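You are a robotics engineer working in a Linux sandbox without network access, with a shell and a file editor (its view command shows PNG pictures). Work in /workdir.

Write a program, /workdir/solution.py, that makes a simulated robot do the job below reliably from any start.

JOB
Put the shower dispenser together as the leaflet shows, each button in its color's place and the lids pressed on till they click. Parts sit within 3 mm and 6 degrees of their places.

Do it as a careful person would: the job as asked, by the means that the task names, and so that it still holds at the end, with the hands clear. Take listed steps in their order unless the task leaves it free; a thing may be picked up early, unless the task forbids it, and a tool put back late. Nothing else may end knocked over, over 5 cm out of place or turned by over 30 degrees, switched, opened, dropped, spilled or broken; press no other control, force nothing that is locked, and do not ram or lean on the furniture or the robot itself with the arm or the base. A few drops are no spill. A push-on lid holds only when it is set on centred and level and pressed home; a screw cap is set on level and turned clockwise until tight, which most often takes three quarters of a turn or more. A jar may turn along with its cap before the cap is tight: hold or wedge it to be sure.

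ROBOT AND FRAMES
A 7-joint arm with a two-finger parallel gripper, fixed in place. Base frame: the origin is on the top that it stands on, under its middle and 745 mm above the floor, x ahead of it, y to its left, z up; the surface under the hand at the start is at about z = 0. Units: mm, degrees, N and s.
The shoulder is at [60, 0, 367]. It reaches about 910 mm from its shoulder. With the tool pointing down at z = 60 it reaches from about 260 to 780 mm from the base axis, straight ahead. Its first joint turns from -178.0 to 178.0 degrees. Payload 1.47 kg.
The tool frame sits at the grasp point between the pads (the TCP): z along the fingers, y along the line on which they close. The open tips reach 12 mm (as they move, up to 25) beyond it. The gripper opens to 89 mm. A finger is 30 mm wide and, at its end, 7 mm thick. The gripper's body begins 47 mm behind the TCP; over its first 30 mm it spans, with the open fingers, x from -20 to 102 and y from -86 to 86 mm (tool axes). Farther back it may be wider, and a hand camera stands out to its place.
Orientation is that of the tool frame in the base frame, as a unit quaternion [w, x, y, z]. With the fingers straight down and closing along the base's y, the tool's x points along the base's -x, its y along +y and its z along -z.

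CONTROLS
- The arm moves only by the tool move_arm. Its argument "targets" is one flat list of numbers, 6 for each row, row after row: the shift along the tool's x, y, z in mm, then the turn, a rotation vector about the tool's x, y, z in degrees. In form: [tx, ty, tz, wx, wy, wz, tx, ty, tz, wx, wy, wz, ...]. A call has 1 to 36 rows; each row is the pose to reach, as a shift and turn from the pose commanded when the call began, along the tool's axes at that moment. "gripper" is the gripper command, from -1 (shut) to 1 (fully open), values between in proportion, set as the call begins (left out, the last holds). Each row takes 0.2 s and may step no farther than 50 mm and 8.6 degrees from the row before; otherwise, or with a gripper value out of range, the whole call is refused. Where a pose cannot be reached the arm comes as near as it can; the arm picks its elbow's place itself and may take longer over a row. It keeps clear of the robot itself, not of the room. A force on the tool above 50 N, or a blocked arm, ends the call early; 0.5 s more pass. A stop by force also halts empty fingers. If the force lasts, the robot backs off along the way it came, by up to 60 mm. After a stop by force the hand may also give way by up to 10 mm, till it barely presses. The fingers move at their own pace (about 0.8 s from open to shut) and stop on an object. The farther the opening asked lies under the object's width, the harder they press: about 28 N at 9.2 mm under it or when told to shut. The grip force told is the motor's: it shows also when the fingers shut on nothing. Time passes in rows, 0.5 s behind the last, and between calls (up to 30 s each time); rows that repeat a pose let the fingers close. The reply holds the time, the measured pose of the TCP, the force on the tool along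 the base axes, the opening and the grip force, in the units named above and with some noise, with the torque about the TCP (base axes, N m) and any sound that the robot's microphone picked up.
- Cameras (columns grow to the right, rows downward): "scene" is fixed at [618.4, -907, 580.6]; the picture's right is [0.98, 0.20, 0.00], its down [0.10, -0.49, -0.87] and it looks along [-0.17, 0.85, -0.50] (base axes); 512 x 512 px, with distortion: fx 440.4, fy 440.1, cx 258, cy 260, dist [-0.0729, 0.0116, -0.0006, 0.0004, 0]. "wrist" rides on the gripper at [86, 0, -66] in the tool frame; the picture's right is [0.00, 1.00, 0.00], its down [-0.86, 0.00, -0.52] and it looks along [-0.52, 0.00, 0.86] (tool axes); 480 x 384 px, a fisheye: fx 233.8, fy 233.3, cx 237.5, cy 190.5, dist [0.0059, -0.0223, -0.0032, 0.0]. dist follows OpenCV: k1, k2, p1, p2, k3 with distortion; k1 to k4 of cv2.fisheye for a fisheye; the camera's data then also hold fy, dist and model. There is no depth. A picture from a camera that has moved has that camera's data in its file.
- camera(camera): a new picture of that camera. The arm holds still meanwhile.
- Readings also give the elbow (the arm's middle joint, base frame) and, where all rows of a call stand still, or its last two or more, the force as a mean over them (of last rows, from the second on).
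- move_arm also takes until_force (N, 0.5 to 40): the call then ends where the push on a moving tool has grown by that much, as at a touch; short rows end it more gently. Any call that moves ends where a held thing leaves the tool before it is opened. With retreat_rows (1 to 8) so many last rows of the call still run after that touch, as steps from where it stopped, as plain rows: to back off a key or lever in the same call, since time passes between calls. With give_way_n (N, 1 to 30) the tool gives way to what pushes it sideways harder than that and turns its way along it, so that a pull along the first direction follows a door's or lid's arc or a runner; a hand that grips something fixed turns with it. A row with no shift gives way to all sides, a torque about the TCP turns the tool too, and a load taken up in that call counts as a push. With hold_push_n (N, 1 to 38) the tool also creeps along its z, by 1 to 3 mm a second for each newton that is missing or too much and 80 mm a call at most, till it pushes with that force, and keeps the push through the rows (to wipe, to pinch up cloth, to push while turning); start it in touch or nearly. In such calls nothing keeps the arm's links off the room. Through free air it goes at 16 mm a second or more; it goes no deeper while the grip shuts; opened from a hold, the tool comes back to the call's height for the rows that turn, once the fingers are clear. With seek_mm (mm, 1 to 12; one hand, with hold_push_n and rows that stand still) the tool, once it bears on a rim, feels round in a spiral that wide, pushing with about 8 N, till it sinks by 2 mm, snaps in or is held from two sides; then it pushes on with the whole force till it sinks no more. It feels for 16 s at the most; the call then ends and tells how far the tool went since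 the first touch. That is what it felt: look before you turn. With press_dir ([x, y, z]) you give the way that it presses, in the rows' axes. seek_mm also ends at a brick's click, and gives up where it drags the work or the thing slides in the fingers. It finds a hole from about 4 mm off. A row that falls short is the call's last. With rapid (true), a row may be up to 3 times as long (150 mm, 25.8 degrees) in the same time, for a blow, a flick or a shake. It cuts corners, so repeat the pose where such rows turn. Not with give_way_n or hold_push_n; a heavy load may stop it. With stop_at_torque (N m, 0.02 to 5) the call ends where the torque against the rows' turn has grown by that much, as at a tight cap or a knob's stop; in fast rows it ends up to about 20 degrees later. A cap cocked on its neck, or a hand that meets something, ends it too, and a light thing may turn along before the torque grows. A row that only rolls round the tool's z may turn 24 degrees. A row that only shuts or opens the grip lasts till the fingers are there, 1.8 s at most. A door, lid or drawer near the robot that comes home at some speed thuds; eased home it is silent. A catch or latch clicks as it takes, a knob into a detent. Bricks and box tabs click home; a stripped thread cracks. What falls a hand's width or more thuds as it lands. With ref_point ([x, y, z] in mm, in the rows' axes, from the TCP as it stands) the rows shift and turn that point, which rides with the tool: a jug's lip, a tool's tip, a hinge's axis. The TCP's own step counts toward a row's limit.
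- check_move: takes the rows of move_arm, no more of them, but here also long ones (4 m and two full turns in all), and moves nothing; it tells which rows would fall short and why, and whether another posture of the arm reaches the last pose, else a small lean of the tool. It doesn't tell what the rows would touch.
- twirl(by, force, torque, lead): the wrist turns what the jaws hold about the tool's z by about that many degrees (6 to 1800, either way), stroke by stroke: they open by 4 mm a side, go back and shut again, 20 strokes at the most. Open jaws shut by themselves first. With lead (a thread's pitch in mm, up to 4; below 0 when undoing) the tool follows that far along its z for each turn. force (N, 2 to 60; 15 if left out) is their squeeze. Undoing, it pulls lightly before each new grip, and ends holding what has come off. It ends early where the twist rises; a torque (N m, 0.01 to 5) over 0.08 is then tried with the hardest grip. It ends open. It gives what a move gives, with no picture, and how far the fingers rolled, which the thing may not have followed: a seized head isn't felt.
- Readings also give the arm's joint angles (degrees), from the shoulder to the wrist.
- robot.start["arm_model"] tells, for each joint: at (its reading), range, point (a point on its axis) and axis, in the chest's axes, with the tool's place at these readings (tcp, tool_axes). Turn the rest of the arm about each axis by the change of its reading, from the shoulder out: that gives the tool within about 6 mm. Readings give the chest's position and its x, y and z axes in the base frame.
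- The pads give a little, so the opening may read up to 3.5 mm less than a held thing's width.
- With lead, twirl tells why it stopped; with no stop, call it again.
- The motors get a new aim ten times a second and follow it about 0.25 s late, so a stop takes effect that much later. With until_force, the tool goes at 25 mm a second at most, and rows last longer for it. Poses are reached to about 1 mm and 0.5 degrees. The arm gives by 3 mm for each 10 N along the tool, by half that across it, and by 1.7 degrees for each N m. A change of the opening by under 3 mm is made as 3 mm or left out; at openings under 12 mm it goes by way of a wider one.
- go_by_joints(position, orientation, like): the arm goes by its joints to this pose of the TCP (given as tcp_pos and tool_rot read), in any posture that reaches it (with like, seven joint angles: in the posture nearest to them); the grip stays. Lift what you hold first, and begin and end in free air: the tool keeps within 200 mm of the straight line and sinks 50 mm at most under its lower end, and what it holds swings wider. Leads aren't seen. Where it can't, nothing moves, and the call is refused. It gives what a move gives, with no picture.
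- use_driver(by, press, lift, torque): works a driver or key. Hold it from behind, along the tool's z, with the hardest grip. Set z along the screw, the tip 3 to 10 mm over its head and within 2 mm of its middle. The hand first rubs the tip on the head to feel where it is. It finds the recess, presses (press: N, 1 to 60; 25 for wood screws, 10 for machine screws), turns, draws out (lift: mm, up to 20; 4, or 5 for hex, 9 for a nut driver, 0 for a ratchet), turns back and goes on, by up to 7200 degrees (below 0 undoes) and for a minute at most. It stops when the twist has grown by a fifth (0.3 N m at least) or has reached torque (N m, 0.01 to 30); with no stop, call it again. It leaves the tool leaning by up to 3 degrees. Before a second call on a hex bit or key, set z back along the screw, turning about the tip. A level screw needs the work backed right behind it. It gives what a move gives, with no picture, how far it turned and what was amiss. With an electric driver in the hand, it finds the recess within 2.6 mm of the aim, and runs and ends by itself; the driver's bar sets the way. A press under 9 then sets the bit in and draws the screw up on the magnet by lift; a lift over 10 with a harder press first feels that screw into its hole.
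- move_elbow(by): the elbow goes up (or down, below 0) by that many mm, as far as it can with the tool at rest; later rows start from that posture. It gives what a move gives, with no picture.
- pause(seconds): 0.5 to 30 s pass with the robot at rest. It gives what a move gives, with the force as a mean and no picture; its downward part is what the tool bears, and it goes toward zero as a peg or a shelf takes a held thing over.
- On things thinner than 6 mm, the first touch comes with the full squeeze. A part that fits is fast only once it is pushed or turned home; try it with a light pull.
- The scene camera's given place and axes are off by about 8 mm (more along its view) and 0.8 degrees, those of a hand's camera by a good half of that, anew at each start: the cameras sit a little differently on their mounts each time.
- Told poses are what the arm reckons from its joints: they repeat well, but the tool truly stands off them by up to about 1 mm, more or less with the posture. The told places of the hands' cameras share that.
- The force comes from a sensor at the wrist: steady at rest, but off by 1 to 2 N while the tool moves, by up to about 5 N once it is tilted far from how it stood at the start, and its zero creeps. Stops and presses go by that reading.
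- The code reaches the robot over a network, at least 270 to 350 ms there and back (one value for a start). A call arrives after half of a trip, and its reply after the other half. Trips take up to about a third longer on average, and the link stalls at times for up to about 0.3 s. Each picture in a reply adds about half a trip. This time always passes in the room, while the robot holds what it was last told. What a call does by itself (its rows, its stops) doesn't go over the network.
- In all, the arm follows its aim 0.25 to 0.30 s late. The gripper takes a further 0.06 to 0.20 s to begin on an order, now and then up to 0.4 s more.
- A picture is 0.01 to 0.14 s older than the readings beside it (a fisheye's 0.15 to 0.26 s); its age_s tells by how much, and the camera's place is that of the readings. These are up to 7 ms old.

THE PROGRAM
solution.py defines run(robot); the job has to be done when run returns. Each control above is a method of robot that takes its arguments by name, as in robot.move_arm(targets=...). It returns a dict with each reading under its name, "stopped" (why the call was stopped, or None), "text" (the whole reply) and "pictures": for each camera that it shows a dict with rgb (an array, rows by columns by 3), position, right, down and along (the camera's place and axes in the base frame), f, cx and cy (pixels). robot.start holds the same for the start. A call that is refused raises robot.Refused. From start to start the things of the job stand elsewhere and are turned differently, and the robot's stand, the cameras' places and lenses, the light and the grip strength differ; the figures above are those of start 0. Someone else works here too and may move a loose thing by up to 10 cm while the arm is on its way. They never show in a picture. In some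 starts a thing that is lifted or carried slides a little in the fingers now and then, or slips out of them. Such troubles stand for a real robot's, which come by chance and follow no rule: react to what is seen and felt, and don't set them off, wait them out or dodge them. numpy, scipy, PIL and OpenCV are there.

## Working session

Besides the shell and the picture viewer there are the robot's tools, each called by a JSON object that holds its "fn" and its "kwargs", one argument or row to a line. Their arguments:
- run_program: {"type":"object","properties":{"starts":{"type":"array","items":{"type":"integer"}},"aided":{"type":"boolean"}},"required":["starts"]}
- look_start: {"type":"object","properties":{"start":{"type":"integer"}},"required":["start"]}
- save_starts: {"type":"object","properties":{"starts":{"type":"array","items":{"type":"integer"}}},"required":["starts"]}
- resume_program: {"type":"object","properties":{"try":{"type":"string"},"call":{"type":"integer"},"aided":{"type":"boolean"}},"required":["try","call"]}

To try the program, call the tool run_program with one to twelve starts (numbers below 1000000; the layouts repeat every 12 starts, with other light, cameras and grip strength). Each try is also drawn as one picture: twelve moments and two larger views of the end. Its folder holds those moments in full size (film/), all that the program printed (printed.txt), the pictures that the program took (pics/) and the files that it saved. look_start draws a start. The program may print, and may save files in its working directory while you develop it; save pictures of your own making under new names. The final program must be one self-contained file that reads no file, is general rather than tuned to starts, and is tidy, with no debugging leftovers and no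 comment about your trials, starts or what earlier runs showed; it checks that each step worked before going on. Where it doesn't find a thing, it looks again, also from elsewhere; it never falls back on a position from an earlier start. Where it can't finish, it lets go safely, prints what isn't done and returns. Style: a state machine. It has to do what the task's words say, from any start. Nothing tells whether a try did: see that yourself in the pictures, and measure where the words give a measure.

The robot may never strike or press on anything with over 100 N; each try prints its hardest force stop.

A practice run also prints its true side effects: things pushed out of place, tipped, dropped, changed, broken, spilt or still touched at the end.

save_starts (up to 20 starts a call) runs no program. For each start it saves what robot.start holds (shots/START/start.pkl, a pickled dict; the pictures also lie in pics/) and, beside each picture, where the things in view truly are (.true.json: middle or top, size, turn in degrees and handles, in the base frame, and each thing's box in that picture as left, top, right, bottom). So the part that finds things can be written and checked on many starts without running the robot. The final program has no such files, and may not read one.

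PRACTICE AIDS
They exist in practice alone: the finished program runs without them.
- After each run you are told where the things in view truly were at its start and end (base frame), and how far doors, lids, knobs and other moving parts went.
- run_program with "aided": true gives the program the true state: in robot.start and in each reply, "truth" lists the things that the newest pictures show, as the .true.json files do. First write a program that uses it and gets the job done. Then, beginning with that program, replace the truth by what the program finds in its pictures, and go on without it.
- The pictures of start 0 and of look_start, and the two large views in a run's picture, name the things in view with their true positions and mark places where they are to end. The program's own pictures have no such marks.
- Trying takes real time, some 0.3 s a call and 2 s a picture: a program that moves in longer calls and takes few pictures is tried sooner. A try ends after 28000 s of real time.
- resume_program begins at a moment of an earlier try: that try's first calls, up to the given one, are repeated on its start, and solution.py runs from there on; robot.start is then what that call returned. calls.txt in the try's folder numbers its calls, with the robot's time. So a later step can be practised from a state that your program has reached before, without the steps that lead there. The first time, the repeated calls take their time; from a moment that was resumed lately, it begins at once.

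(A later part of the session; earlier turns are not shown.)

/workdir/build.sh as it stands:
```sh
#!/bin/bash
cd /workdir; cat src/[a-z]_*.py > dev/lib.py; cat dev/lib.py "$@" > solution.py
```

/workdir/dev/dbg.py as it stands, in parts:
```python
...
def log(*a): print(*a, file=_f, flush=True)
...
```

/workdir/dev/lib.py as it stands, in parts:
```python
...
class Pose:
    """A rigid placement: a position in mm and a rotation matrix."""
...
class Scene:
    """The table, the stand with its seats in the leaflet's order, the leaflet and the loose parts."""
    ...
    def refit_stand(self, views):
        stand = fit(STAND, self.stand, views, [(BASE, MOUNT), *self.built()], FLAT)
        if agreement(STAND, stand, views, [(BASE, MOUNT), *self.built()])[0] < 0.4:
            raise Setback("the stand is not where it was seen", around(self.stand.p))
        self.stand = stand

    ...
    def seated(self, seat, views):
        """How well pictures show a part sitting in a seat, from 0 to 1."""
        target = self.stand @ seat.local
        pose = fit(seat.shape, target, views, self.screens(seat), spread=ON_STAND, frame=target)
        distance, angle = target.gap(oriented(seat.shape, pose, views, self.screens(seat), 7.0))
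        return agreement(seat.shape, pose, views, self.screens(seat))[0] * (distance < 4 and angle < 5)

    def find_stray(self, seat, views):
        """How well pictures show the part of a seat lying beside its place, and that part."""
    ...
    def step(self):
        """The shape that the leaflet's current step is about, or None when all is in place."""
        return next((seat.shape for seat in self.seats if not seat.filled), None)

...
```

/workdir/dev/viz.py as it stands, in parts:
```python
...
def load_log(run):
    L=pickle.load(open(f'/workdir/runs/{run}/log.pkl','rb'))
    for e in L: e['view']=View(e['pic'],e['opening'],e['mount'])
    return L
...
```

```bash
cd /workdir; cat dev/dbg.py; cat dev/rep.py; cat dev/viz.py; cat dev/sub.py
```

```text
# ======== development only
import pickle as _pk, time as _time, traceback as _tb
np.set_printoptions(precision=1, suppress=True, linewidth=170)
LOG = []; _f = open('log.txt', 'w')
def log(*a): print(*a, file=_f, flush=True)
CAP = [2400]; STATES = {}
class Capped(Exception): pass
class Spy:
    def __init__(self, robot): self.r = robot; self.start = robot.start; self.Refused = robot.Refused; self.t = 0; self.n = 0; self.truth = robot.start.get('truth')
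    def __getattr__(self, name):
        fn = getattr(self.r, name)
        def call(**kw):
            self.n += 1
            if self.t > CAP[0]: raise Capped()
            try: r = fn(**kw)
            except self.Refused as e:
                self.n -= 1; log(f'   #{self.n} {name} REFUSED {e}', np.array(kw.get('like', []))); raise
            self.t = r.get('time_s', self.t); self.last = r
            if name == 'camera': self.truth = r.get('truth'); self.pic = r['pictures'][kw['camera']]
            elif name == 'check_move': log(f'   #{self.n} check', r['text'][:150]) if 'short' in r['text'] else None
            else:
                extra = {k: v for k, v in kw.items() if k not in ('targets', 'position', 'orientation', 'like')}
                snd = [l for l in r.get('text', '').split('\n') if any(w in l for w in ('heard',))]
                log(f"   #{self.n} {self.t:.0f}s {name} {extra or ''} -> {np.array(r['tcp_pos'])} F{np.array(r['ft_force'])} w{r['width']}", (r['stopped'] or '')[:40], *snd, *(['q', np.round(r['joint angles']).astype(int).tolist()] if name == 'go_by_joints' else []))
            return r
        return call
def _wrap(cls, name, after=None):
    fn = getattr(cls, name)
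    def w(self, *a, **k):
        if after is None: log(f'{name} t={self.robot.t:.0f}', self.part.shape.name if self.part else '', self.seat or '')
        r = fn(self, *a, **k)
        if after: after(self, a, r)
        return r
    setattr(cls, name, w)
for _n in 'survey calibrate find_parts choose pick carry set_down insert verify recover put_aside press inspect withdraw examine straighten level_pump ease_back'.split():
    if hasattr(Assembly, _n): _wrap(Assembly, _n)
def _P(p): return None if p is None else (p.p, p.R)
JOB = None
def _look(self, a, view):
    import sys
    f = sys._getframe(2); chain = []
    while f and len(chain) < 12: chain.append(f.f_code.co_name); f = f.f_back
    j = JOB; sc = j.scene
    LOG.append(dict(n=self.robot.n, pic=self.robot.pic, truth=self.robot.truth, opening=self.opening, mount=self.mount, where=[c for c in chain if c != 'w'][:2],
        load=self.load and (self.load[0].name, _P(self.load[1])), part=j.part and (j.part.shape.name, _P(j.part.pose)), stand=_P(sc.stand), leaflet=_P(sc.leaflet),
        loose=[(p.shape.name, _P(p.pose)) for p in sc.loose], filled=[s.filled for s in sc.seats], seat=j.seat and sc.seats.index(j.seat)))
    log(f'   #{self.robot.n} look {len(LOG) - 1}', LOG[-1]['where'])
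_wrap(Arm, 'look', _look)
_agreement = agreement
def agreement(shape, pose, views, solids=()):
    import sys
    r = _agreement(shape, pose, views, solids); who = sys._getframe(1).f_code.co_name
    if who not in ('recognise', 'find_stray') and not (who == 'trial' and sys._getframe(1).f_locals['slide']): log(f'     {who} {shape.name} agree {r[0]:.2f}/{r[1]} at {pose.p} rot {turn_vector(rot(2, -pose.yaw) @ pose.R)[:2]} yaw {pose.yaw:.1f}')
    return r
_wrap(Assembly, 'check_load', lambda s, a, r: log('     held', 'SLID' * (r is s.grasp), s.arm.load[1].p, turn_vector(s.arm.load[1].R.T @ tool_axes(90).T)))
_wrap(Scene, 'find_parts', lambda s, a, r: log('     parts', [(p.shape.name, *p.spot[:2].round().astype(int).tolist(), round(p.pose.yaw), *([p.pose.R[2].round().tolist()] if p.pose.R[2, 2] < .9 else [])) for p in s.loose], 'missing', len(s.missing())))
_wrap(Scene, 'review', lambda s, a, r: log('     review', ''.join('x' if t.filled else '.' for t in s.seats), [(str(p.seat), *(s.stand @ p.seat.local).twist_to(p.pose).round(1).tolist()) for p in s.loose if p.seat]))
_choose = Assembly.choose
def _ch(self):
    sc = self.scene; t = sc.table
    STATES[self.robot.n] = dict(mount=self.arm.mount, stand=_P(sc.stand), leaflet=_P(sc.leaflet), frame=_P(t.frame), half=t.half, wood=np.packbits(t.wood), open=np.packbits(t.open),
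        seats=[(s.filled, s.clicked, s.hue) for s in sc.seats], loose=[(p.shape.name, _P(p.pose), p.hue, p.examined, p.seat and sc.seats.index(p.seat)) for p in sc.loose])
    log(f'   state {self.robot.n}')
    return _choose(self)
Assembly.choose = _ch
def restore(job, run, n):
    d = _pk.load(open(f'/workdir/runs/{run}/states.pkl', 'rb'))[n]; sc = job.scene; t = sc.table; job.robot.n = n
    job.arm.mount, sc.stand, sc.leaflet, t.frame, t.half = d['mount'], Pose(*d['stand']), Pose(*d['leaflet']), Pose(*d['frame']), d['half']
    t.wood, t.open = (np.unpackbits(d[k])[:len(t.points)].astype(bool) for k in ('wood', 'open'))
    for s, v in zip(sc.seats, d['seats']): s.filled, s.clicked, s.hue = v
    for name, p, h, e, k in d['loose']:
        part = Part({s.name: s for s in KIT}[name], Pose(*p), 0.0 if k is None else SEAT_Z, None if k is None else sc.seats[k]); part.hue, part.examined = h, e; sc.loose.append(part)
    job.focus = None; job.begin = job.choose
_init = Setback.__init__
def _si(self, reason, *a, **k): log('SETBACK', reason); _init(self, reason, *a, **k)
Setback.__init__ = _si
def run(robot):
    global JOB
    JOB = Assembly(Spy(robot))
    if 'tweak' in globals(): tweak(JOB)
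    try: JOB.run()
    except Capped: print('CAPPED')
    except Exception: log(_tb.format_exc()); print(_tb.format_exc()[-900:])
    finally:
        _pk.dump(STATES, open('states.pkl', 'wb')); _pk.dump(LOG, open('log.pkl', 'wb')); log('mount', np.round(JOB.arm.mount, 2).tolist())
import re,sys,glob
for f in sorted(sum([glob.glob(f'/workdir/runs/{a}*/log.txt') for a in sys.argv[1:]],[])):
    L=open(f).read().split('\n'); out=[]; st=''; n=0
    for i,l in enumerate(L):
        if l and l[0]!=' ' and not l.startswith('SETB'): st=l.split()[0]
        if l.startswith('insert'): n=0
        if st=='insert' and 'sight_seat stand' in l: n+=1
        if st=='verify' and 'seated' in l: w=l.split(); out.append(f"{w[1][0]}{float(w[3].split('/')[0])*100:.0f}"+('' if n==2 else f'x{n-1}'))
        if 'SLID' in l and (not out or out[-1][0]!='S'): out.append(f'S@{i}')
        if l.startswith(('straighten','press','set_down')): out.append(f'{l.split()[0]}@{i}')
        if l.startswith('SETBACK'): out.append(f"[{l[8:].replace('the ','')[:34]}@{i}]")
        if l.startswith('     review'): out.append(f'<{l[12:90].strip()}>')
        if 'Traceback' in l: out.append(f'CRASH@{i}')
    print(f[14:-8],' '.join(out))
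import sys; sys.path.insert(0,'/workdir/dev')
from lib import *
import pickle, json, time, glob
np.set_printoptions(precision=2,suppress=True,linewidth=170)
def draw(view,shape,pose,solids=(),size=400,pad=20,text=None):
    m=Marks(view,shape,pose,2.0,solids); uv=view.project(pose.to_world(m.points))
    cs=view.project(pose.to_world(shape.corners)); cs=np.clip(cs,0,view.size)
    c=(cs.min(0)+cs.max(0))/2;k=size/(np.ptp(cs,axis=0).max()+pad);A=np.array([[k,0,size/2-k*c[0]],[0,k,size/2-k*c[1]]])
    im=cv2.warpAffine(view.rgb[:,:,::-1].copy(),A,(size,size),flags=cv2.INTER_CUBIC)
    for p,a in zip(uv*k+A[:,2],m.agreement): cv2.circle(im,(int(p[0]*16),int(p[1]*16)),18,(0,220,0) if a>.5 else (0,0,255),-1,cv2.LINE_AA,4)
    if text: cv2.putText(im,text,(4,16),0,0.5,(0,255,255),1,cv2.LINE_AA)
    return im
def mont(ims,f='tmp/a.png',n=4):
    ims=list(ims)
    while len(ims)%n: ims.append(ims[0]*0)
    cv2.imwrite(f,np.vstack([np.hstack(ims[i:i+n]) for i in range(0,len(ims),n)]))
KINDS={'dispenser stand':(STAND,0),'pump':(PUMP,14),'soap chamber':(CHAMBER,-5),'chamber lid':(LID,0)}
def truth_pose(t):
    shape,dy=KINDS.get(t['name'],(BUTTON,0))
    return shape,Pose.flat(*t['centre'][:2],t['yaw'])@Pose((0,dy,0))
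def truth(s):
    out={}
    for f in sum([glob.glob(f'/workdir/shots/{k}/pics/*.true.json') for k in range(s%12,32,12)],[]):
        for t in json.load(open(f))['things']: out[(t['name'],*t['centre'])]=t
    return list(out.values())
SHAPES={k.name:k for k in (STAND,PUMP,BUTTON,CHAMBER,LID)}
def load_log(run):
    L=pickle.load(open(f'/workdir/runs/{run}/log.pkl','rb'))
    for e in L: e['view']=View(e['pic'],e['opening'],e['mount'])
    return L
def true_near(e,shape,p):
    c=[(truth_pose(t)[1],t) for t in e['truth'] or [] if truth_pose(t)[0] is shape and t['name']!='leaflet']
    return min(c,key=lambda x:norm(x[0].p-p)) if c else (None,None)
def scene_at(run,n):
    St=pickle.load(open(f'/workdir/runs/{run}/states.pkl','rb')); d=St[n]; sc=Scene(); t=sc.table
    sc.stand,sc.leaflet,t.frame,t.half=Pose(*d['stand']),Pose(*d['leaflet']),Pose(*d['frame']),d['half']
    t.wood,t.open=(np.unpackbits(d[k])[:len(t.points)].astype(bool) for k in ('wood','open'))
    for s,v in zip(sc.seats,d['seats']): s.filled,s.clicked,s.hue=v
    for name,p,h,e,k in d['loose']:
        part=Part(SHAPES[name],Pose(*p),0.0 if k is None else SEAT_Z,None if k is None else sc.seats[k]); part.hue,part.examined=h,e; sc.loose.append(part)
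    return sc
def sub(f,a,b,n=1):
    s=open(f'/workdir/src/{f}.py').read()
    assert s.count(a)>=1,(f,a)
    if n==1: assert s.count(a)==1,(f,a,s.count(a))
    open(f'/workdir/src/{f}.py','w').write(s.replace(a,b))
def between(f,a,b,new):
    s=open(f'/workdir/src/{f}.py').read(); i=s.index(a); j=s.index(b,i)
    open(f'/workdir/src/{f}.py','w').write(s[:i]+new+s[j:])
```

```bash
cd /workdir; cat dev/tw_drop.py; cat dev/t59.py; cat dev/t61.py; cat dev/t56.py; ls runs | tr '\n' ' '; df -h /workdir | tail -1
```

```text
DROP_P = {'pump': 0.25, 'button': 0.25, 'chamber': 0.35, 'lid': 0.6}
def tweak(job):
    CAP[0] = 2600
    follow = Arm.follow; done = set(); rng = np.random.default_rng()
    def f(self, path):
        seat = job.seat
        if not (self.load and seat and seat not in done and max(tool_at(path[-1]).gap(job.way.hover)) < 3 and norm(job.target.p - job.scene.stand.p) < 200 and job.target.p[2] > 45): return follow(self, path)
        done.add(seat)
        if rng.random() > DROP_P[seat.shape.name]: return follow(self, path)
        back = rng.choice([0, rng.uniform(5, 90)], p=[.3, .7]); L = norm(tool_at(path[-1]).p - tool_at(path[-2]).p)
        q = path[-1] + (path[-2] - path[-1]) * min(back / L, .95)
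        bad = follow(self, list(path[:-1]) + [q])
        if bad is not None: return bad
        local = job.scene.stand.inv() @ self.pose @ self.load[1]
        name, self.load = self.load[0].name, None
        log('DROP', seat, 'from', local.p, 'yaw', round(local.yaw))
        self.set_opening(self.opening + 8); self.set_opening(self.opening)
        raise Setback(f"the {name} slipped out of the fingers", around(self.pose.p))
    Arm.follow = f
    rv = Scene.review
    def review(self, views):
        rv(self, views)
        for t in job.robot.truth or []:
            c = self.stand.to_local(np.array(t['centre'], float))
            if t['name'] not in ('leaflet', 'dispenser stand') and abs(c[0]) < 170 and abs(c[1]) < 115:
                ok = t['tilt'] < 3 and min(abs(c[0] - b) for b in BAYS) < 3 and min(abs(c[2] - z) for z in (71, 72, 129, 178)) < 2.5
                if not ok: log('     TRUTH', t['name'], c, 'yaw', round(wrap(t['yaw'] - self.stand.yaw)), 'tilt', t['tilt'])
    Scene.review = review
import re,glob,numpy as np
np.set_printoptions(precision=0,suppress=True)
for f in sorted(glob.glob('/workdir/runs/*/log.txt')):
    L=open(f).read().split('\n')
    for i,l in enumerate(L):
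        if l.startswith('SETBACK') and 'slipped' in l:
            name=l.split()[2]
            mv=[k for k in range(i) if '->' in L[k]][-2:]
            P=[np.array(re.search(r'-> \[([^\]]*)\]',L[k]).group(1).split(),float) for k in mv]
            T=[int(re.search(r' (\d+)s ',L[k]).group(1)) for k in mv]
            st=[L[k].split()[0] for k in range(i) if L[k] and L[k][0] not in ' S'][-1]
            kind='joints' if 'go_by' in L[mv[1]] else 'rows'
            nxt=[L[k] for k in range(i,len(L)) if L[k].startswith('     parts')][:1]
            prv=[L[k] for k in range(i) if L[k].startswith('     parts')][-1:]
            found=''
            if nxt:
                c=[p for p in eval(nxt[0][11:nxt[0].rindex('missing')]) if p[0]==name]; old=[p for p in eval(prv[0][11:prv[0].rindex('missing')]) if p[0]==name]
                c=[p for p in c if all(np.hypot(p[1]-o[1],p[2]-o[2])>6 for o in old)]
                if c:
                    p=min(c,key=lambda p:np.hypot(p[1]-P[1][0],p[2]-P[1][1])); found=f'landed {np.array(p[1:3])-P[1][:2]} d={np.hypot(p[1]-P[1][0],p[2]-P[1][1]):.0f} {p[4:] or "upright"}'
            print(f[14:-8],name,st,kind,P[0],'step',P[1]-P[0],f'{T[1]-T[0]}s z={P[1][2]:.0f}',found)
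from viz import *
import lib,sys
class Fake: 
    pass
tot={}
for run in sys.argv[1:]:
    St=pickle.load(open(f'runs/{run}/states.pkl','rb')); seen=set()
    for n in St:
        sc=scene_at(run,n); step=sc.step()
        parts=[p for p in sc.loose if p.shape is step and p.examined]
        key=sum(s.filled for s in sc.seats)
        if not parts or key in seen: continue
        seen.add(key); part=parts[0]; pl=Planner(sc,part,1.5); plans=[p for p in pl.plans(sc.seats_for(part)) if p[3]]
        if not plans: continue
        _,g,way,seat=plans[0]; _,way2=pl.seating(g,seat)
        res=[]
        for mode in (0,1):
            q=way.goals[0][0]; obs=pl.travel
            if mode and pl.carrying is not pl.travel:
                obs=pl.carrying; q=lowered(lowered(q,33),32)
            goals=sorted(way2.goals,key=lambda goal: goal[1]+joint_travel(q,goal[0])/600); ends=np.array([tool_at(q).p,way2.hover.p])
            keep=lib.sunk
            if not mode: lib.sunk=lambda p,f:p
            t=time.time(); path=obs.joint_path(q,goals[0][0],g.width,g.load,lambda q:link_frames(q)[-1][0][:,2]<ends[:,2].max()+130); t=time.time()-t
            lib.sunk=keep
            if not path: res.append('none'); continue
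            Q=np.vstack([np.linspace(a,b,20) for a,b in zip(path,path[1:])]); T=[tool_at(x) for x in Q]
            h=np.array([(x@g.load[1]).to_world(step.corners)[:,2].min() for x in T]); ds=np.r_[0,norm(np.diff([x.p for x in T],axis=0))]
            res.append(f'legs {len(path)-1} len {ds.sum():4.0f} mean {h@ds/ds.sum():3.0f} max {h.max():3.0f} {t:.1f}s')
            tot.setdefault((step.name,mode),[]).append((len(path)-1,ds.sum(),h@ds/ds.sum(),ds[h>170].sum(),t))
        if step in(CHAMBER,LID): print(run[9:],key,step.name,' | '.join(res))
for k in sorted(tot): print(k,np.mean(tot[k],0))
from viz import *
import sys
ims=[]
for a in sys.argv[1:]:
    run,ns=a.split(':'); ns=list(map(int,ns.split(','))); L=load_log(run.replace('_','_start'))
    for e in L:
        if e['n'] in ns:
            v=e['view']
            if e['load']: p=v.tool@Pose(*e['load'][1])
            elif e['where'][0]=='verify' or e['where'][1]=='inspect': p=Pose(*e['stand'])@Scene().seats[e['seat']].local
            else: p=Pose(*e['part'][1])
            ims.append(draw(v,CHAMBER,p,size=380,pad=50,text=run+' '+str(e['n'])))
mont(ims,n=4)
002_start1 003_start9 004_start5 005_start5 006_start5 007_start5 008_start5 009_start5 011_start0 011_start1 011_start10 011_start11 011_start2 011_start3 011_start4 011_start5 011_start6 011_start7 011_start8 011_start9 012_start11 013_start2 013_start7 014_start0 015_start0 016_start0 017_start0 018_start0 019_start0 019_start1 020_start1 021_start0 022_start12 022_start13 022_start14 022_start15 022_start16 022_start17 023_start12 024_start12 025_start12 025_start14 025_start15 025_start17 025_start18 025_start19 026_start12 026_start13 026_start16 026_start20 026_start21 026_start22 027_start23 027_start28 027_start29 027_start30 027_start33 027_start34 028_start0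 029_start23 029_start25 029_start26 029_start27 029_start35 029_start46 030_start23 030_start26 030_start35 030_start37 030_start46 030_start47 031_start37 032_start36 032_start37 032_start39 032_start40 032_start41 032_start42 033_start39 034_start43 034_start44 034_start45 034_start48 034_start49 034_start50 035_start0 035_start10 035_start4 035_start5 035_start8 035_start9 /dev/vda        252G   11G   71G  13% /
```

```bash
cd /workdir; export OMP_NUM_THREADS=1; python3 dev/t59.py; python3 dev/rep.py 032 034; grep -c . runs/035_start*/log.txt; grep -h -E "DROP|TRUTH" runs/035_start*/log.txt | uniq | head -70
```

```text
019_start1 pump carry joints [125. 303. 149.] step [ 240. -282.   -2.] 4s z=147 
019_start1 lid set_down rows [400.  -0. 151.] step [ -0.   0. -60.] 2s z=90 landed [-41.  -1.] d=41 upright
019_start1 lid carry joints [514.  -5. 151.] step [-7. 93. 29.] 3s z=180 
025_start18 button pick rows [ 231. -291.   32.] step [-41. -34.  93.] 1s z=125 landed [34. 26.] d=44 upright
026_start21 button carry joints [192. 370. 152.] step [ 55. -46.   1.] 4s z=153 landed [-3.  7.] d=8 upright
027_start29 button carry joints [622.  63. 151.] step [-287.  233.   15.] 4s z=166 landed [ 7. -0.] d=7 upright
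027_start29 lid put_aside rows [328. 514. 232.] step [92. 41. 20.] 5s z=252 
029_start25 pump carry rows [497.  98. 182.] step [ 23. 168.  54.] 5s z=236 landed [136.   5.] d=136 upright
029_start26 button pick rows [  20. -560.   33.] step [  0.   1. 120.] 2s z=152 landed [0. 1.] d=1 upright
029_start26 button pick rows [  94. -500.   33.] step [ -1.  -0. 120.] 2s z=152 landed [-13.  -7.] d=15 ([0.0, -1.0, -0.0],)
029_start26 button set_down rows [  20. -564.  151.] step [ -2.   0. -92.] 2s z=58 landed [ 3. 88.] d=88 ([0.0, -1.0, -0.0],)
029_start26 button set_down rows [  20. -564.  150.] step [ -1.   0. -95.] 2s z=56 landed [ 7. 50.] d=51 ([0.0, -1.0, -0.0],)
030_start23 chamber pick rows [443. 492.  84.] step [ -0.   1. 106.] 2s z=190 landed [109.  21.] d=111 ([0.0, -1.0, -0.0],)
030_start26 button carry joints [ 108. -365.  152.] step [ 43. -28.  18.] 3s z=170 landed [-29. -28.] d=40 ([-0.0, -1.0, 0.0],)
032_start36 pump pick rows [506. 175.  35.] step [ -0.  -0. 121.] 2s z=156 landed [27. 46.] d=54 ([-1.0, -0.0, 0.0],)
032_start36 chamber carry joints [ 755. -251.  204.] step [-82.  22.  56.] 3s z=260 landed [10. -6.] d=12 upright
032_start36 lid carry joints [756. -58. 151.] step [ -97. -120.  100.] 4s z=251 landed [-27.  -7.] d=28 upright
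034_start44 chamber carry joints [ 459. -503.  204.] step [-18. -49.  84.] 2s z=288 
034_start49 chamber insert rows [350. 255. 207.] step [ 0.  0. -4.] 1s z=203 
034_start49 chamber carry joints [574. 286. 257.] step [-185.    4.   14.] 2s z=270 landed [-45. 315.] d=318 ([-1.0, -0.0, -0.0],)
035_start0 button DROP rows [ 348. -131.  167.] step [0. 0. 0.] 2s z=167 
035_start10 chamber DROP rows [266. 266. 291.] step [0. 0. 0.] 2s z=291 
035_start4 button DROP rows [452. 113. 160.] step [0. 0. 0.] 1s z=160 
035_start4 button DROP rows [429.  10. 166.] step [ 0. -0.  0.] 2s z=166 landed [78. 14.] d=79 ([-0.0, -1.0, -0.0],)
035_start5 button DROP rows [306. 384. 166.] step [0. 0. 0.] 2s z=166 landed [ 77. -59.] d=97 ([1.0, -0.0, -0.0],)
035_start5 chamber DROP rows [305. 385. 254.] step [0. 0. 0.] 2s z=254 landed [166. 128.] d=210 ([-1.0, 0.0, -0.0],)
035_start5 chamber DROP rows [315. 344. 281.] step [0. 0. 0.] 2s z=281 landed [361.   8.] d=361 ([1.0, -0.0, 0.0],)
035_start8 pump DROP rows [ 241. -273.  175.] step [0. 0. 0.] 2s z=175 
035_start8 pump DROP rows [ 242. -194.  175.] step [0. 0. 0.] 2s z=175 
035_start8 chamber DROP rows [ 320. -293.  239.] step [0. 0. 0.] 2s z=239 landed [152. -63.] d=165 ([1.0, 0.0, 0.0],)
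035_start8 chamber DROP rows [ 205. -246.  266.] step [0. 0. 0.] 1s z=266 
035_start9 lid DROP rows [350. 214. 246.] step [0. 0. 0.] 2s z=246 landed [  4. -77.] d=77 upright
035_start9 lid DROP rows [359. 298. 246.] step [ 0. -0.  0.] 2s z=246 landed [-2.  1.] d=2 upright
032_start36 set_down@72 p76 [pump slipped out of fingers@154] set_down@193 p76 set_down@280 [pump is not where it was seen@302] p84 <xxx......... []> b86 b84 b94 <xxxxxx...... []> c75 c80 [chamber slipped out of fingers@738] c76 <xxxxxxxxx... []> l91 l91 [lid slipped out of fingers@971] l93 <xxxxxxxxxxxx []>
032_start37 p64x2 p73x2 set_down@214 p65x2 <xxx......... []> b71 b92 b83 <xxxxxx...... []> c77 c80 c85 <xxxxxxxxx... []> l81 l88 l88 <xxxxxxxxxxxx []>
032_start39 p77 p76 set_down@175 p84 <xxx......... []> b89 b86 b61 <xxxxxx...... []> c79 [chamber is not where it was seen@539] <xxxxxx..x... []> c79 c65 <xxxxxxxxx... []> l72 l74 set_down@857 l82 <xxxxxxxxxxxx []>
032_start40 p67 p78 p83 <xxx......... []> b86 [button is not where it was seen@295] b95 b94 <xxxxxx...... []> c70 c72 c76 <xxxxxxxxx... []> l86 set_down@744 l91 l84 <xxxxxxxxxxxx []>
032_start41 p81 p79x3 p88 <xxx......... []> b94 b95 b95 <xxxxxx...... []> c79 c64 c72 <xxxxxxxxx... []> l86 l87 l82 <xxxxxxxxxxxx []>
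032_start42 [arm cannot get down to pump this w@63] set_down@87 p67x2 p65 p78 <xxx......... []> b76 b93 b83x3 <xxxxxx...... []> c80 c82 c72 <xxxxxxxxx... []> l76 l82 l72 <xxxxxxxxxxxx []>
034_start43 p73 p74 set_down@163 p77 <xxx......... []> b65x4 [stand is not where it was seen@387] set_down@393 <xxx.x....... []> b89 b81 <xxxxxx...... []> c81 c77 c83 <xxxxxxxxx... []> set_down@794 l86 l84 l85 <xxxxxxxxxxxx []>
034_start44 S@65 p77 p71 p78x2 <xxx......... []> b86 b92 S@390 b89 <xxxxxx...... []> [chamber is not where it was seen@456] <xxxxxx...... []> c87 S@574 c85 [chamber slipped out of fingers@632] <xxxxxx.xx... []> [no chamber was found within reach@729] <xxxxxx.xx... []> [no chamber was found within reach@780] <xxxxxx.xx... []> [no chamber was found within reach@820] <xxxxxx.xx... []> [no chamber was found within reach@864] <xxxxxx.xx... []> [no chamber was found within reach@913] <xxxxxx.xx... []> [no chamber was found within reach@957] <xxxxxx.xx... []> [no chamber was found within reach@999] <xxxxxx.xx... []> [no chamber was found within reach@1041] <xxxxxx.xx... []> [no chamber was found within reach@1083]
034_start45 set_down@61 p67x2 p75 p75 <xxx......... []> b83 b87 b93 <xxxxxx...... []> c81 S@556 c72 c73 <xxxxxxxxx... []> l79 S@756 l88 set_down@807 S@860 l88x2 <xxxxxxxxxxxx []>
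034_start48 set_down@69 p79 p64 set_down@210 p77 <xxx......... []> b89 b88 b94 <xxxxxx...... []> c80 c74 c67 <xxxxxxxxx... []> l89 l90 l88 <xxxxxxxxxxxx []>
034_start49 p64 p69 set_down@171 p78 <xxx......... []> b74 [button is not where it was seen@319] b94 b77 <xxxxxx...... []> S@510 [chamber slipped out of fingers@535] <xxxxxx.x.... []> c86 [chamber slipped out of fingers@655] <xxxxxx.xx... []> set_down@711 set_down@742 c86 <xxxxxxxxx... []> S@858 l81 l86 l85 <xxxxxxxxxxxx []>
034_start50 p73 p76 p78 <xxx......... []> b71 [arm cannot get down to button this@306] [button is not where it was seen@322] b93 b72 <xxxxxx...... []> c80 c78 c62 <xxxxxxxxx... []> l82 l87 l89 <xxxxxxxxxxxx []>
runs/035_start0/log.txt:1018
runs/035_start10/log.txt:1397
runs/035_start4/log.txt:882
runs/035_start5/log.txt:1474
runs/035_start8/log.txt:1553
runs/035_start9/log.txt:1277
DROP middle button from [  0.1 -35.6 135. ] yaw 0
     TRUTH pump [  1.5 -41.3  53. ] yaw 16 tilt 90
     TRUTH purple button [  2.2 -43.4  20. ] yaw 15 tilt 90
     TRUTH pump [  1.5 -41.1  53. ] yaw 16 tilt 90
     TRUTH purple button [  2.2 -43.3  20. ] yaw 15 tilt 90
     TRUTH pump [  1.4 -41.2  53. ] yaw 16 tilt 90
     TRUTH purple button [  2.1 -43.3  20. ] yaw 15 tilt 90
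     TRUTH pump [  1.5 -41.1  53. ] yaw 16 tilt 90
     TRUTH purple button [  2.3 -43.2  20. ] yaw 15 tilt 90
     TRUTH pump [  1.4 -41.4  53. ] yaw 16 tilt 90
     TRUTH purple button [  2.1 -43.5  20. ] yaw 15 tilt 90
     TRUTH pump [  1.4 -41.   53. ] yaw 16 tilt 90
     TRUTH purple button [  2.2 -43.1  20. ] yaw 15 tilt 90
     TRUTH pump [  1.3 -41.   53. ] yaw 16 tilt 90
     TRUTH purple button [  2.  -43.1  20. ] yaw 15 tilt 90
     TRUTH pump [  1.4 -40.9  53. ] yaw 16 tilt 90
     TRUTH purple button [  2.1 -43.   20. ] yaw 15 tilt 90
     TRUTH pump [  1.5 -41.3  53. ] yaw 16 tilt 90
     TRUTH purple button [  2.2 -43.4  20. ] yaw 15 tilt 90
     TRUTH pump [  1.5 -41.   53. ] yaw 16 tilt 90
     TRUTH purple button [  2.2 -43.2  20. ] yaw 15 tilt 90
     TRUTH purple button [ -35.9 -102.8   15. ] yaw 121 tilt 0
DROP left chamber from [-11.4  19.3 207.3] yaw -2
     TRUTH soap chamber [ 69.4 -33.5 200. ] yaw -21 tilt 90
     TRUTH green button [ 77.2 -35.9  72. ] yaw -1 tilt 3
     TRUTH green button [ 77.1 -36.   72. ] yaw -1 tilt 3
     TRUTH green button [ 77.  -35.6  72. ] yaw -1 tilt 3
     TRUTH green button [ 77.  -36.1  72. ] yaw -1 tilt 3
     TRUTH green button [ 77.2 -36.1  72. ] yaw -1 tilt 3
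     TRUTH green button [ 77.4 -36.   72. ] yaw -1 tilt 3
     TRUTH green button [ 77.2 -35.9  72. ] yaw -1 tilt 3
DROP middle button from [ 30.9  45.4 127.5] yaw 24
     TRUTH purple button [40.5 34.6 75. ] yaw 176 tilt 101
     TRUTH purple button [40.6 34.6 75. ] yaw 176 tilt 101
DROP left button from [-56.9 -19.2 134.4] yaw 16
     TRUTH orange button [  7.1 -60.9  20. ] yaw -75 tilt 90
     TRUTH purple button [40.5 34.6 75. ] yaw 176 tilt 101
     TRUTH orange button [  7.3 -61.   20. ] yaw -75 tilt 90
     TRUTH purple button [40.6 34.5 75. ] yaw 176 tilt 101
     TRUTH orange button [  7.2 -61.   20. ] yaw -75 tilt 90
     TRUTH purple button [39.9 35.2 75. ] yaw -178 tilt 100
     TRUTH green button [ 77.2 -34.9  72. ] yaw 0 tilt 3
     TRUTH orange button [  7.  -60.8  20. ] yaw -75 tilt 90
     TRUTH purple button [39.6 35.3 75. ] yaw -178 tilt 100
     TRUTH green button [ 77.1 -34.7  72. ] yaw 0 tilt 3
     TRUTH orange button [  7.2 -60.9  20. ] yaw -75 tilt 90
     TRUTH purple button [39.8 35.2 75. ] yaw -178 tilt 100
     TRUTH green button [ 77.3 -34.8  72. ] yaw 0 tilt 3
     TRUTH orange button [  7.1 -61.   20. ] yaw -75 tilt 90
     TRUTH purple button [39.8 35.1 75. ] yaw -178 tilt 100
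     TRUTH green button [ 77.2 -34.9  72. ] yaw 0 tilt 3
DROP right button from [ 83.8 -14.1 133.9] yaw 24
     TRUTH green button [ 28.1 -94.4  22. ] yaw 130 tilt 90
DROP right chamber from [ 84.2 -14.1 170.1] yaw 21
     TRUTH pump [ 80.1 -16.7  71. ] yaw 4 tilt 49
     TRUTH green button [ 81.1 -40.6  46. ] yaw 4 tilt 49
DROP middle chamber from [ 43.9 -25.8 197.1] yaw 28
     TRUTH orange button [-78.5 -35.7  72. ] yaw -1 tilt 3
     TRUTH purple button [  7.1 -48.3  20. ] yaw 28 tilt 90
     TRUTH pump [  6.1 -47.3  53. ] yaw 28 tilt 90
     TRUTH orange button [-78.5 -35.8  72. ] yaw -1 tilt 3
     TRUTH purple button [  7.1 -48.3  20. ] yaw 28 tilt 90
     TRUTH pump [  6.1 -47.3  53. ] yaw 28 tilt 90
     TRUTH orange button [-78.5 -35.7  72. ] yaw -1 tilt 3
     TRUTH purple button [  7.1 -48.   20. ] yaw 28 tilt 90
     TRUTH pump [  6.1 -47.1  53. ] yaw 28 tilt 90
     TRUTH orange button [-78.5 -35.7  72. ] yaw -1 tilt 3
     TRUTH purple button [  7.1 -48.2  20. ] yaw 28 tilt 90
     TRUTH pump [  6.1 -47.2  53. ] yaw 28 tilt 90
     TRUTH orange button [-78.6 -35.8  72. ] yaw -1 tilt 3
```

```bash
cd /workdir; export OMP_NUM_THREADS=1; python3 dev/rep.py 035 | cut -c1-1500; grep -n -E "review|DROP|SETBACK" runs/035_start9/log.txt | cut -c1-220
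```

```text
035_start0 set_down@85 p64 p55 set_down@227 p60 <xxx......... []> [button slipped out of fingers@329] <x.x......... []> <x.x......... []> [no pump was found within reach@424] <x.x......... []> [no pump was found within reach@503] <x.x......... []> [no pump was found within reach@576] <x.x......... []> [no pump was found within reach@649] <x.x......... []> [no pump was found within reach@722] <x.x......... []> [no pump was found within reach@793] <x.x......... []> [no pump was found within reach@863] <x.x......... []> [no pump was found within reach@939] <x.x......... []> [no pump was found within reach@1014]
035_start10 p77 p72 p73 <xxx......... []> [button is not where it was seen@240] <xxx......... []> b71 set_down@357 b68 set_down@456 b61 <xxxxxx...... []> c72 c71 [chamber slipped out of fingers@699] <xx.xx..x.... []> <xx.xx..x.... []> [no pump was found within reach@810] <xx.xx..x.... []> [no pump was found within reach@886] <xx.xx..x.... []> [no pump was found within reach@971] <xx.xx..x.... []> [no pump was found within reach@1051] <xx.xx..x.... []> [no pump was found within reach@1121] <xx.xx..x.... []> [no pump was found within reach@1210] <xx.xx..x.... []> [no pump was found within reach@1292] <xx.xx..x.... []> [no pump was found within reach@1364] [stand could not be seen from close@1393]
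035_start4 p75 p63 p73x3 <xxx......... []> [button slipped out of fingers@278] <xxx......... []> <xxx......... []> [button slipped out of fingers@417] <xxx......... []> <xxx......... []> b81 [no button was found within reach@589] <xxx..x...... []> [no button was found within reach@659] <xxx..x...... []> [no button was found within reach@749] <xxx..x...... []> [no button was found within reach@823] <xxx..x...... []>
035_start5 p80 p84 p90 <xxx......... []> [a part has left its place@257] <xxx......... []> [button slipped out of fingers@315] <xxx......... []> set_down@370 b95 b95 b91 <xxxxxx...... []> [chamber slipped out of fingers@610] <xxxxx....... [('right button', 1.2, 5.5, -20.2, 48.7, 5.7, 2.9)]> straighten@657 b81 <xxxxxx...... []> set_down@711 c72 c63 [chamber slipped out of fingers@884] <x.xx.xx.x... []> <x.xx.xx.x... []> [no pump was found within reach@1001] <x.xx.xx.x... []> [no pump was found within reach@1092] <x.xx.xx.x... [('middle pump', -0.6, -0.9, -2.0, -1.3, -10.6, -179.2)]> [no pump was found within reach@1185] <x.xx.xx.x... [('middle pump', 0.2, -2.4, -0.4, -1.9, 12.4, 178.9)]> [no pump was found within reach@1266] <x.xx.xx.x... []> [no pump was found within reach@1349] <x.xx.xx.x... [('middle pump', -2.7, -0.1, -4.3, -6.7, -12.0, -176.9)]> [no pump was found within reach@1438]
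035_start8 [pump is not where it was seen@53] <............ []> [pump slipped out of fingers@116] <..x......... []> [pump slipped out of fingers@181] <.xx......... []> p65 <xxx......... []> b91x3 b94x4 b86x4 <xxxxxx...... []> [chamber slipped out of fingers@658] <xxxxxx...... []> c87 set_down@776 set_down@809 [chamber slipped out of fingers@845] <..x..x..x... []> <..x..x..x... []> [no pump was found within reach@936] <..x..x..x... []> [no pump was found within reach@1005] <..x..x..x... []> [no pump was found within reach@1080] <..x..x..x... []> [no pump was found within reach@1153] <..x..x..x... [('left pump', 6.7, -7.3, -6.7, 1.2, -3.2, -179.7)]> [no pump was found within reach@1227] <..x..x..x... []> [no pump was found within reach@1304] <..x..x..x... []> [no pump was found within reach@1381] <..x..x..x... []> [no pump was found within reach@1459] <..x..x..x... []> [no pump was found within reach@1549]
035_start9 set_down@61 S@90 [left pump stopped 4 mm short of it@204] set_down@210 <............ []> S@267 p77 p83 p86 <xxx......... []> b85 b90 b95 <xxxxxx...... []> c79 c84 S@773 c77 <xxxxxxxxx... []> [lid slipped out of fingers@854] <xxxxxxxxx... [('right lid', -1.6, -2.4, 3.0, 0.0, 0.0, -0.3)]> [lid is not where it was seen@892] <xxxxxxxxx..x []> press@921 [right lid did not click@929] <xxxxxxxxx..x []> press@960 [right lid did not click@968] <xxxxxxxxx..x []> press@999 [right lid did not click@1007] <xxxxxxxxx.x. []> press@1041 l85 l87 set_down@1135 [lid slipped out of fingers@1172] <xxxxxxxxx.xx [('left lid', -6.0, 14.3, 7.5, 2.0, -0.8, -4.1)]> l89 <xxxxxxxxxxxx []>
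205:SETBACK the left pump stopped 4 mm short of its seat
235:     review ............ []
414:     review xxx......... []
618:     review xxxxxx...... []
821:     review xxxxxxxxx... []
852:DROP middle lid from [  0.1  12.2 215.2] yaw -90
855:SETBACK the lid slipped out of the fingers
883:     review xxxxxxxxx... [('right lid', -1.6, -2.4, 3.0, 0.0, 0.0, -0.3)]
893:SETBACK the lid is not where it was seen
917:     review xxxxxxxxx..x []
930:SETBACK the right lid did not click
956:     review xxxxxxxxx..x []
969:SETBACK the right lid did not click
995:     review xxxxxxxxx..x []
1008:SETBACK the right lid did not click
1037:     review xxxxxxxxx.x. []
1170:DROP left lid from [-84.8  26.7 215.2] yaw 177
1173:SETBACK the lid slipped out of the fingers
1201:     review xxxxxxxxx.xx [('left lid', -6.0, 14.3, 7.5, 2.0, -0.8, -4.1)]
1272:     review xxxxxxxxxxxx []
```

```bash
cd /workdir; export OMP_NUM_THREADS=1; ./build.sh dev/dbg.py; cat > dev/t62.py <<'E'
from viz import *
import sys
def inspects(run):
    L=load_log(run); out=[]; cur=[]
    for i,e in enumerate(L):
        if 'inspect' in e['where'] or (e['where'][0]=='look_from' and e['where'][1] in('<listcomp>',) and any(e['filled'])): cur.append(e)
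        elif cur: out.append(cur); cur=[]
    return out+([cur] if cur else [])
def scene_of(es):
    e=es[-1]; sc=Scene(); sc.stand=Pose(*e['stand']); sc.leaflet=Pose(*e['leaflet'])
    for s,f in zip(sc.seats,e['filled']): s.filled=f
    views=[x['view'] for x in es]; sc.refit_stand(views); return sc,views
if __name__=='__main__':
  for run in sys.argv[1:]:
    for es in inspects(run):
        sc,views=scene_of(es); step=sc.step()
        if step is None: continue
        t=time.time(); r=[]
        for s in sc.seats:
            if s.shape is step and not s.filled:
                r.append(f'{sc.seated(s,views):.2f}/{sc.find_stray(s,views)[0]:.2f}')
        print(run,es[-1]['n'],''.join('x' if s.filled else '.' for s in sc.seats),step.name,r,f'{time.time()-t:.0f}s',flush=True)
E
(timeout 500 python3 dev/t62.py 034_start43 034_start45 034_start48 032_start36 035_start9 > tmp/o1.txt 2>&1 &) ; timeout 500 python3 dev/t62.py 034_start49 034_start50 032_start37 032_start40 032_start41 > tmp/o2.txt 2>&1; sleep 20; cat tmp/o1.txt tmp/o2.txt
```

```text
034_start43 160 xxx......... button ['0.22/0.22', '0.18/0.13', '0.25/0.18'] 2s
034_start43 289 xxx.x....... button ['0.21/0.19', '0.23/0.17'] 1s
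034_start43 380 xxxxxx...... chamber ['0.22/0.27', '0.24/0.26', '0.25/0.34'] 12s
034_start43 516 xxxxxxxxx... lid ['0.26/0.57', '0.23/0.42', '0.20/0.44'] 9s
034_start45 178 xxx......... button ['0.17/0.23', '0.21/0.24', '0.24/0.21'] 2s
034_start45 319 xxxxxx...... chamber ['0.23/0.27', '0.20/0.25', '0.20/0.26'] 12s
034_start45 458 xxxxxxxxx... lid ['0.26/0.45', '0.18/0.34', '0.33/0.45'] 9s
034_start48 193 xxx......... button ['0.21/0.28', '0.25/0.25', '0.24/0.26'] 1s
034_start48 330 xxxxxx...... chamber ['0.25/0.28', '0.18/0.25', '0.18/0.27'] 11s
034_start48 468 xxxxxxxxx... lid ['0.43/0.52', '0.41/0.41', '0.40/0.47'] 9s
032_start36 265 xxx......... button ['0.24/0.22', '0.21/0.31', '0.26/0.31'] 2s
032_start36 403 xxxxxx...... chamber ['0.18/0.30', '0.25/0.25', '0.26/0.29'] 15s
032_start36 567 xxxxxxxxx... lid ['0.49/0.52', '0.33/0.42', '0.46/0.46'] 11s
035_start9 172 ............ pump ['0.26/0.29', '0.21/0.32', '0.30/0.34'] 12s
035_start9 289 xxx......... button ['0.20/0.20', '0.21/0.24', '0.20/0.26'] 2s
035_start9 427 xxxxxx...... chamber ['0.21/0.31', '0.18/0.25', '0.20/0.30'] 13s
035_start9 567 xxxxxxxxx... lid ['0.32/0.55', '0.20/0.39', '0.25/0.52'] 9s
035_start9 605 xxxxxxxxx... lid ['0.47/0.47', '0.82/0.64', '0.29/0.56'] 9s
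035_start9 620 xxxxxxxxx... lid ['0.34/0.49', '0.84/0.64', '0.51/0.47'] 9s
034_start49 162 xxx......... button ['0.24/0.30', '0.17/0.24', '0.22/0.18'] 2s
034_start49 331 xxxxxx...... chamber ['0.18/0.26', '0.21/0.21', '0.21/0.28'] 11s
034_start49 379 xxxxxx...... chamber ['0.00/0.23', '0.78/0.45', '0.20/0.29'] 12s
034_start49 454 xxxxxx.xx... chamber ['0.00/0.23'] 4s
034_start49 551 xxxxxxxxx... lid ['0.28/0.55', '0.24/0.41', '0.34/0.42'] 8s
034_start50 158 xxx......... button ['0.17/0.20', '0.20/0.24', '0.25/0.22'] 1s
034_start50 389 xxxxxx...... chamber ['0.25/0.30', '0.19/0.25', '0.18/0.26'] 12s
034_start50 528 xxxxxxxxx... lid ['0.33/0.53', '0.14/0.34', '0.19/0.52'] 8s
032_start37 210 xxx......... button ['0.21/0.39', '0.19/0.24', '0.22/0.19'] 2s
032_start37 348 xxxxxx...... chamber ['0.25/0.27', '0.24/0.24', '0.22/0.29'] 12s
032_start37 484 xxxxxxxxx... lid ['0.60/0.59', '0.38/0.45', '0.49/0.48'] 9s
032_start40 144 xxx......... button ['0.23/0.27', '0.11/0.25', '0.18/0.25'] 2s
032_start40 311 xxxxxx...... chamber ['0.25/0.30', '0.16/0.33', '0.24/0.32'] 12s
032_start40 449 xxxxxxxxx... lid ['0.28/0.33', '0.18/0.33', '0.30/0.32'] 9s
032_start41 187 xxx......... button ['0.21/0.21', '0.15/0.22', '0.16/0.28'] 2s
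032_start41 334 xxxxxx...... chamber ['0.23/0.33', '0.21/0.26', '0.24/0.35'] 20s
032_start41 471 xxxxxxxxx... lid ['0.30/0.35', '0.21/0.29', '0.27/0.37'] 13s
```

```bash
cd /workdir; for k in lid chamber button pump; do echo $k; grep -h -A14 "^inspect" runs/03[0-5]*/log.txt >/dev/null; python3 - $k <<'E'
import glob,sys,numpy as np
k=sys.argv[1]; v=[]
for f in glob.glob('/workdir/runs/03[024]*/log.txt'):
    st=''
    for l in open(f):
        if l[0] not in ' S': st=l.split()[0]
        if st=='inspect' and l.startswith(f'     seated {k}'): v.append(float(l.split()[3].split('/')[0]))
print(np.sort(v).round(2).tolist())
E
done; sed -n 1195,1225p runs/035_start9/log.txt | cut -c1-170
```

```text
lid
[0.61, 0.63, 0.65, 0.7, 0.71, 0.72, 0.72, 0.72, 0.72, 0.73, 0.73, 0.74, 0.74, 0.75, 0.76, 0.76, 0.78, 0.78, 0.79, 0.81, 0.81, 0.81, 0.82, 0.82, 0.82, 0.82, 0.82, 0.83, 0.83, 0.84, 0.85, 0.85, 0.85, 0.86, 0.86, 0.86, 0.87, 0.87, 0.87, 0.88, 0.88, 0.88, 0.89, 0.89, 0.89, 0.9, 0.91, 0.91]
chamber
[0.2, 0.21, 0.23, 0.26, 0.61, 0.62, 0.65, 0.66, 0.66, 0.66, 0.66, 0.66, 0.67, 0.67, 0.67, 0.68, 0.68, 0.68, 0.68, 0.68, 0.68, 0.69, 0.69, 0.69, 0.69, 0.7, 0.7, 0.7, 0.7, 0.7, 0.7, 0.7, 0.71, 0.71, 0.71, 0.71, 0.71, 0.71, 0.72, 0.72, 0.72, 0.72, 0.72, 0.72, 0.72, 0.72, 0.73, 0.73, 0.73, 0.73, 0.73, 0.73, 0.73, 0.73, 0.73, 0.74, 0.74, 0.74, 0.74, 0.74, 0.74, 0.74, 0.74, 0.75, 0.75, 0.75, 0.75, 0.75, 0.75, 0.75, 0.75, 0.75, 0.75, 0.75, 0.75, 0.76, 0.76, 0.76, 0.76, 0.76, 0.76, 0.76, 0.76, 0.76, 0.76, 0.77, 0.77, 0.77, 0.77, 0.77, 0.77, 0.77, 0.77, 0.77, 0.78, 0.78, 0.78, 0.78, 0.78, 0.78, 0.78, 0.79, 0.79, 0.79, 0.79, 0.79, 0.79, 0.79, 0.8, 0.8, 0.8, 0.8, 0.81, 0.81, 0.81, 0.81, 0.81, 0.81, 0.81, 0.82, 0.83, 0.83]
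button
[0.18, 0.2, 0.23, 0.28, 0.64, 0.65, 0.67, 0.67, 0.68, 0.7, 0.7, 0.71, 0.71, 0.71, 0.71, 0.71, 0.71, 0.72, 0.72, 0.72, 0.72, 0.73, 0.73, 0.73, 0.73, 0.73, 0.74, 0.74, 0.74, 0.74, 0.74, 0.74, 0.74, 0.74, 0.74, 0.75, 0.75, 0.75, 0.75, 0.76, 0.76, 0.76, 0.76, 0.76, 0.76, 0.76, 0.76, 0.77, 0.77, 0.77, 0.77, 0.77, 0.77, 0.77, 0.77, 0.77, 0.78, 0.78, 0.78, 0.78, 0.78, 0.78, 0.78, 0.78, 0.78, 0.78, 0.78, 0.78, 0.79, 0.79, 0.79, 0.79, 0.79, 0.79, 0.79, 0.79, 0.79, 0.79, 0.8, 0.8, 0.8, 0.8, 0.8, 0.8, 0.8, 0.8, 0.8, 0.8, 0.8, 0.8, 0.8, 0.8, 0.8, 0.8, 0.8, 0.81, 0.81, 0.81, 0.81, 0.81, 0.81, 0.81, 0.81, 0.81, 0.81, 0.81, 0.81, 0.81, 0.81, 0.81, 0.81, 0.81, 0.82, 0.82, 0.82, 0.82, 0.82, 0.82, 0.82, 0.82, 0.83, 0.83, 0.83, 0.83, 0.83, 0.83, 0.83, 0.83, 0.83, 0.83, 0.83, 0.83, 0.84, 0.84, 0.84, 0.84, 0.84, 0.84, 0.84, 0.84, 0.84, 0.85, 0.85, 0.85, 0.85, 0.85, 0.85, 0.85, 0.85, 0.85, 0.85, 0.85, 0.85, 0.85, 0.85, 0.86, 0.86, 0.86, 0.86, 0.86, 0.86, 0.86, 0.86, 0.86, 0.87, 0.87, 0.87, 0.88, 0.88, 0.88, 0.88, 0.88, 0.88, 0.89, 0.89, 0.89, 0.89, 0.89, 0.89, 0.89, 0.89, 0.89, 0.89, 0.9, 0.9, 0.9, 0.9, 0.9, 0.9, 0.9, 0.9, 0.9, 0.9, 0.9, 0.91, 0.91, 0.91, 0.91, 0.91, 0.91, 0.91, 0.91, 0.91, 0.91, 0.92, 0.92, 0.92, 0.92, 0.93, 0.93, 0.96]
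pump
[0.2, 0.21, 0.22, 0.23, 0.24, 0.24, 0.29, 0.47, 0.59, 0.59, 0.62, 0.62, 0.62, 0.63, 0.63, 0.63, 0.64, 0.65, 0.65, 0.65, 0.65, 0.65, 0.66, 0.66, 0.66, 0.67, 0.67, 0.67, 0.67, 0.68, 0.68, 0.68, 0.68, 0.68, 0.68, 0.69, 0.69, 0.69, 0.69, 0.69, 0.69, 0.7, 0.7, 0.7, 0.7, 0.7, 0.7, 0.7, 0.71, 0.71, 0.71, 0.71, 0.71, 0.71, 0.71, 0.71, 0.71, 0.71, 0.72, 0.72, 0.72, 0.72, 0.72, 0.72, 0.72, 0.72, 0.72, 0.72, 0.72, 0.72, 0.72, 0.73, 0.73, 0.73, 0.73, 0.73, 0.73, 0.73, 0.73, 0.73, 0.73, 0.73, 0.74, 0.74, 0.74, 0.74, 0.74, 0.74, 0.74, 0.74, 0.74, 0.74, 0.74, 0.74, 0.74, 0.74, 0.74, 0.74, 0.75, 0.75, 0.75, 0.75, 0.75, 0.75, 0.75, 0.75, 0.75, 0.75, 0.75, 0.75, 0.76, 0.76, 0.76, 0.76, 0.76, 0.76, 0.76, 0.76, 0.76, 0.76, 0.76, 0.76, 0.76, 0.76, 0.77, 0.77, 0.77, 0.77, 0.77, 0.77, 0.77, 0.77, 0.77, 0.77, 0.78, 0.78, 0.78, 0.78, 0.78, 0.78, 0.78, 0.78, 0.78, 0.78, 0.78, 0.78, 0.79, 0.79, 0.79, 0.79, 0.79, 0.8, 0.8, 0.8, 0.8, 0.8, 0.81, 0.82, 0.85]
     seated chamber agree 0.68/286 at [356.4 135.8  83.7] rot [-0.1 -0.2] yaw -86.1
     seated chamber agree 0.68/308 at [350.  213.9  83.1] rot [-0.4 -0.1] yaw -86.1
     seated chamber agree 0.66/376 at [343.7 291.3  83.7] rot [-0.3 -0.1] yaw -85.5
     seated button agree 0.73/229 at [309.6 131.6  57.2] rot [0.2 0.2] yaw -85.3
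     seated button agree 0.74/257 at [303.3 209.4  57.2] rot [0.2 0.1] yaw -85.2
     seated button agree 0.79/232 at [297.4 287.9  57.1] rot [-0.1 -0.1] yaw -85.6
     review xxxxxxxxx.xx [('left lid', -6.0, 14.3, 7.5, 2.0, -0.8, -4.1)]
     TRUTH chamber lid [-84.3  28.  185. ] yaw 176 tilt 0
find_parts t=1428 lid left lid
     parts [('lid', 357, 299, -90)] missing 0
   state 789
choose t=1428 lid left lid
   #790 1439s go_by_joints  -> [357.  299.5 248.8] F[0.  0.1 0.1] w88.7  q [45, -3, 1, 134, -1, 49, -134]
pick t=1439 lid left lid
   #791 1441s move_arm {'gripper': 0.5523059617547805} -> [356.8 298.1 248.6] F[ 0.   0.1 -0.1] w68.9 
   #792 look 182 ['pick', 'run']
     locate lid agree 0.85/78 at [359.  298.9 173.8] rot [ 1.4 -0.6] yaw -89.2
   #794 1443s move_arm  -> [359.  298.6 229.5] F[0.  0.1 0.1] w68.9 
   #795 look 183 ['pick', 'run']
     locate lid agree 0.74/78 at [359.2 299.  173.6] rot [ 1.3 -0.2] yaw -89.2
   #796 1445s move_arm  -> [359.2 298.9 224.5] F[-0.1  0.2  0.3] w68.9 
   #797 1447s move_arm {'until_force': 7} -> [358.8 298.7 205.8] F[-0.1  0.2 -0.1] w68.9 
   #798 1449s move_arm {'gripper': -1.0} -> [358.6 299.4 206.3] F[-0.1  0.1  0.1] w53.2 
   #799 1451s move_arm  -> [358.5 299.  248.5] F[ 0.   0.1 -0.2] w53.2 
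carry t=1451 lid left lid
   #800 look 184 ['carry', 'run']
     trial lid agree 0.72/46 at [358.7 299.2 215.9] rot [ 1.9 -0.3] yaw -89.4
     held  [-0.7  0.2 32.5] [-2.3 -0.2  0.1]
   #801 1452s go_by_joints  -> [344.1 291.7 247.8] F[-0.1  0.1 -0.4] w53.2  q [44, -4, 1, 136, 2, 51, -141]
insert t=1452 lid left lid
   #802 look 185 ['sight_seat', 'insert']
```

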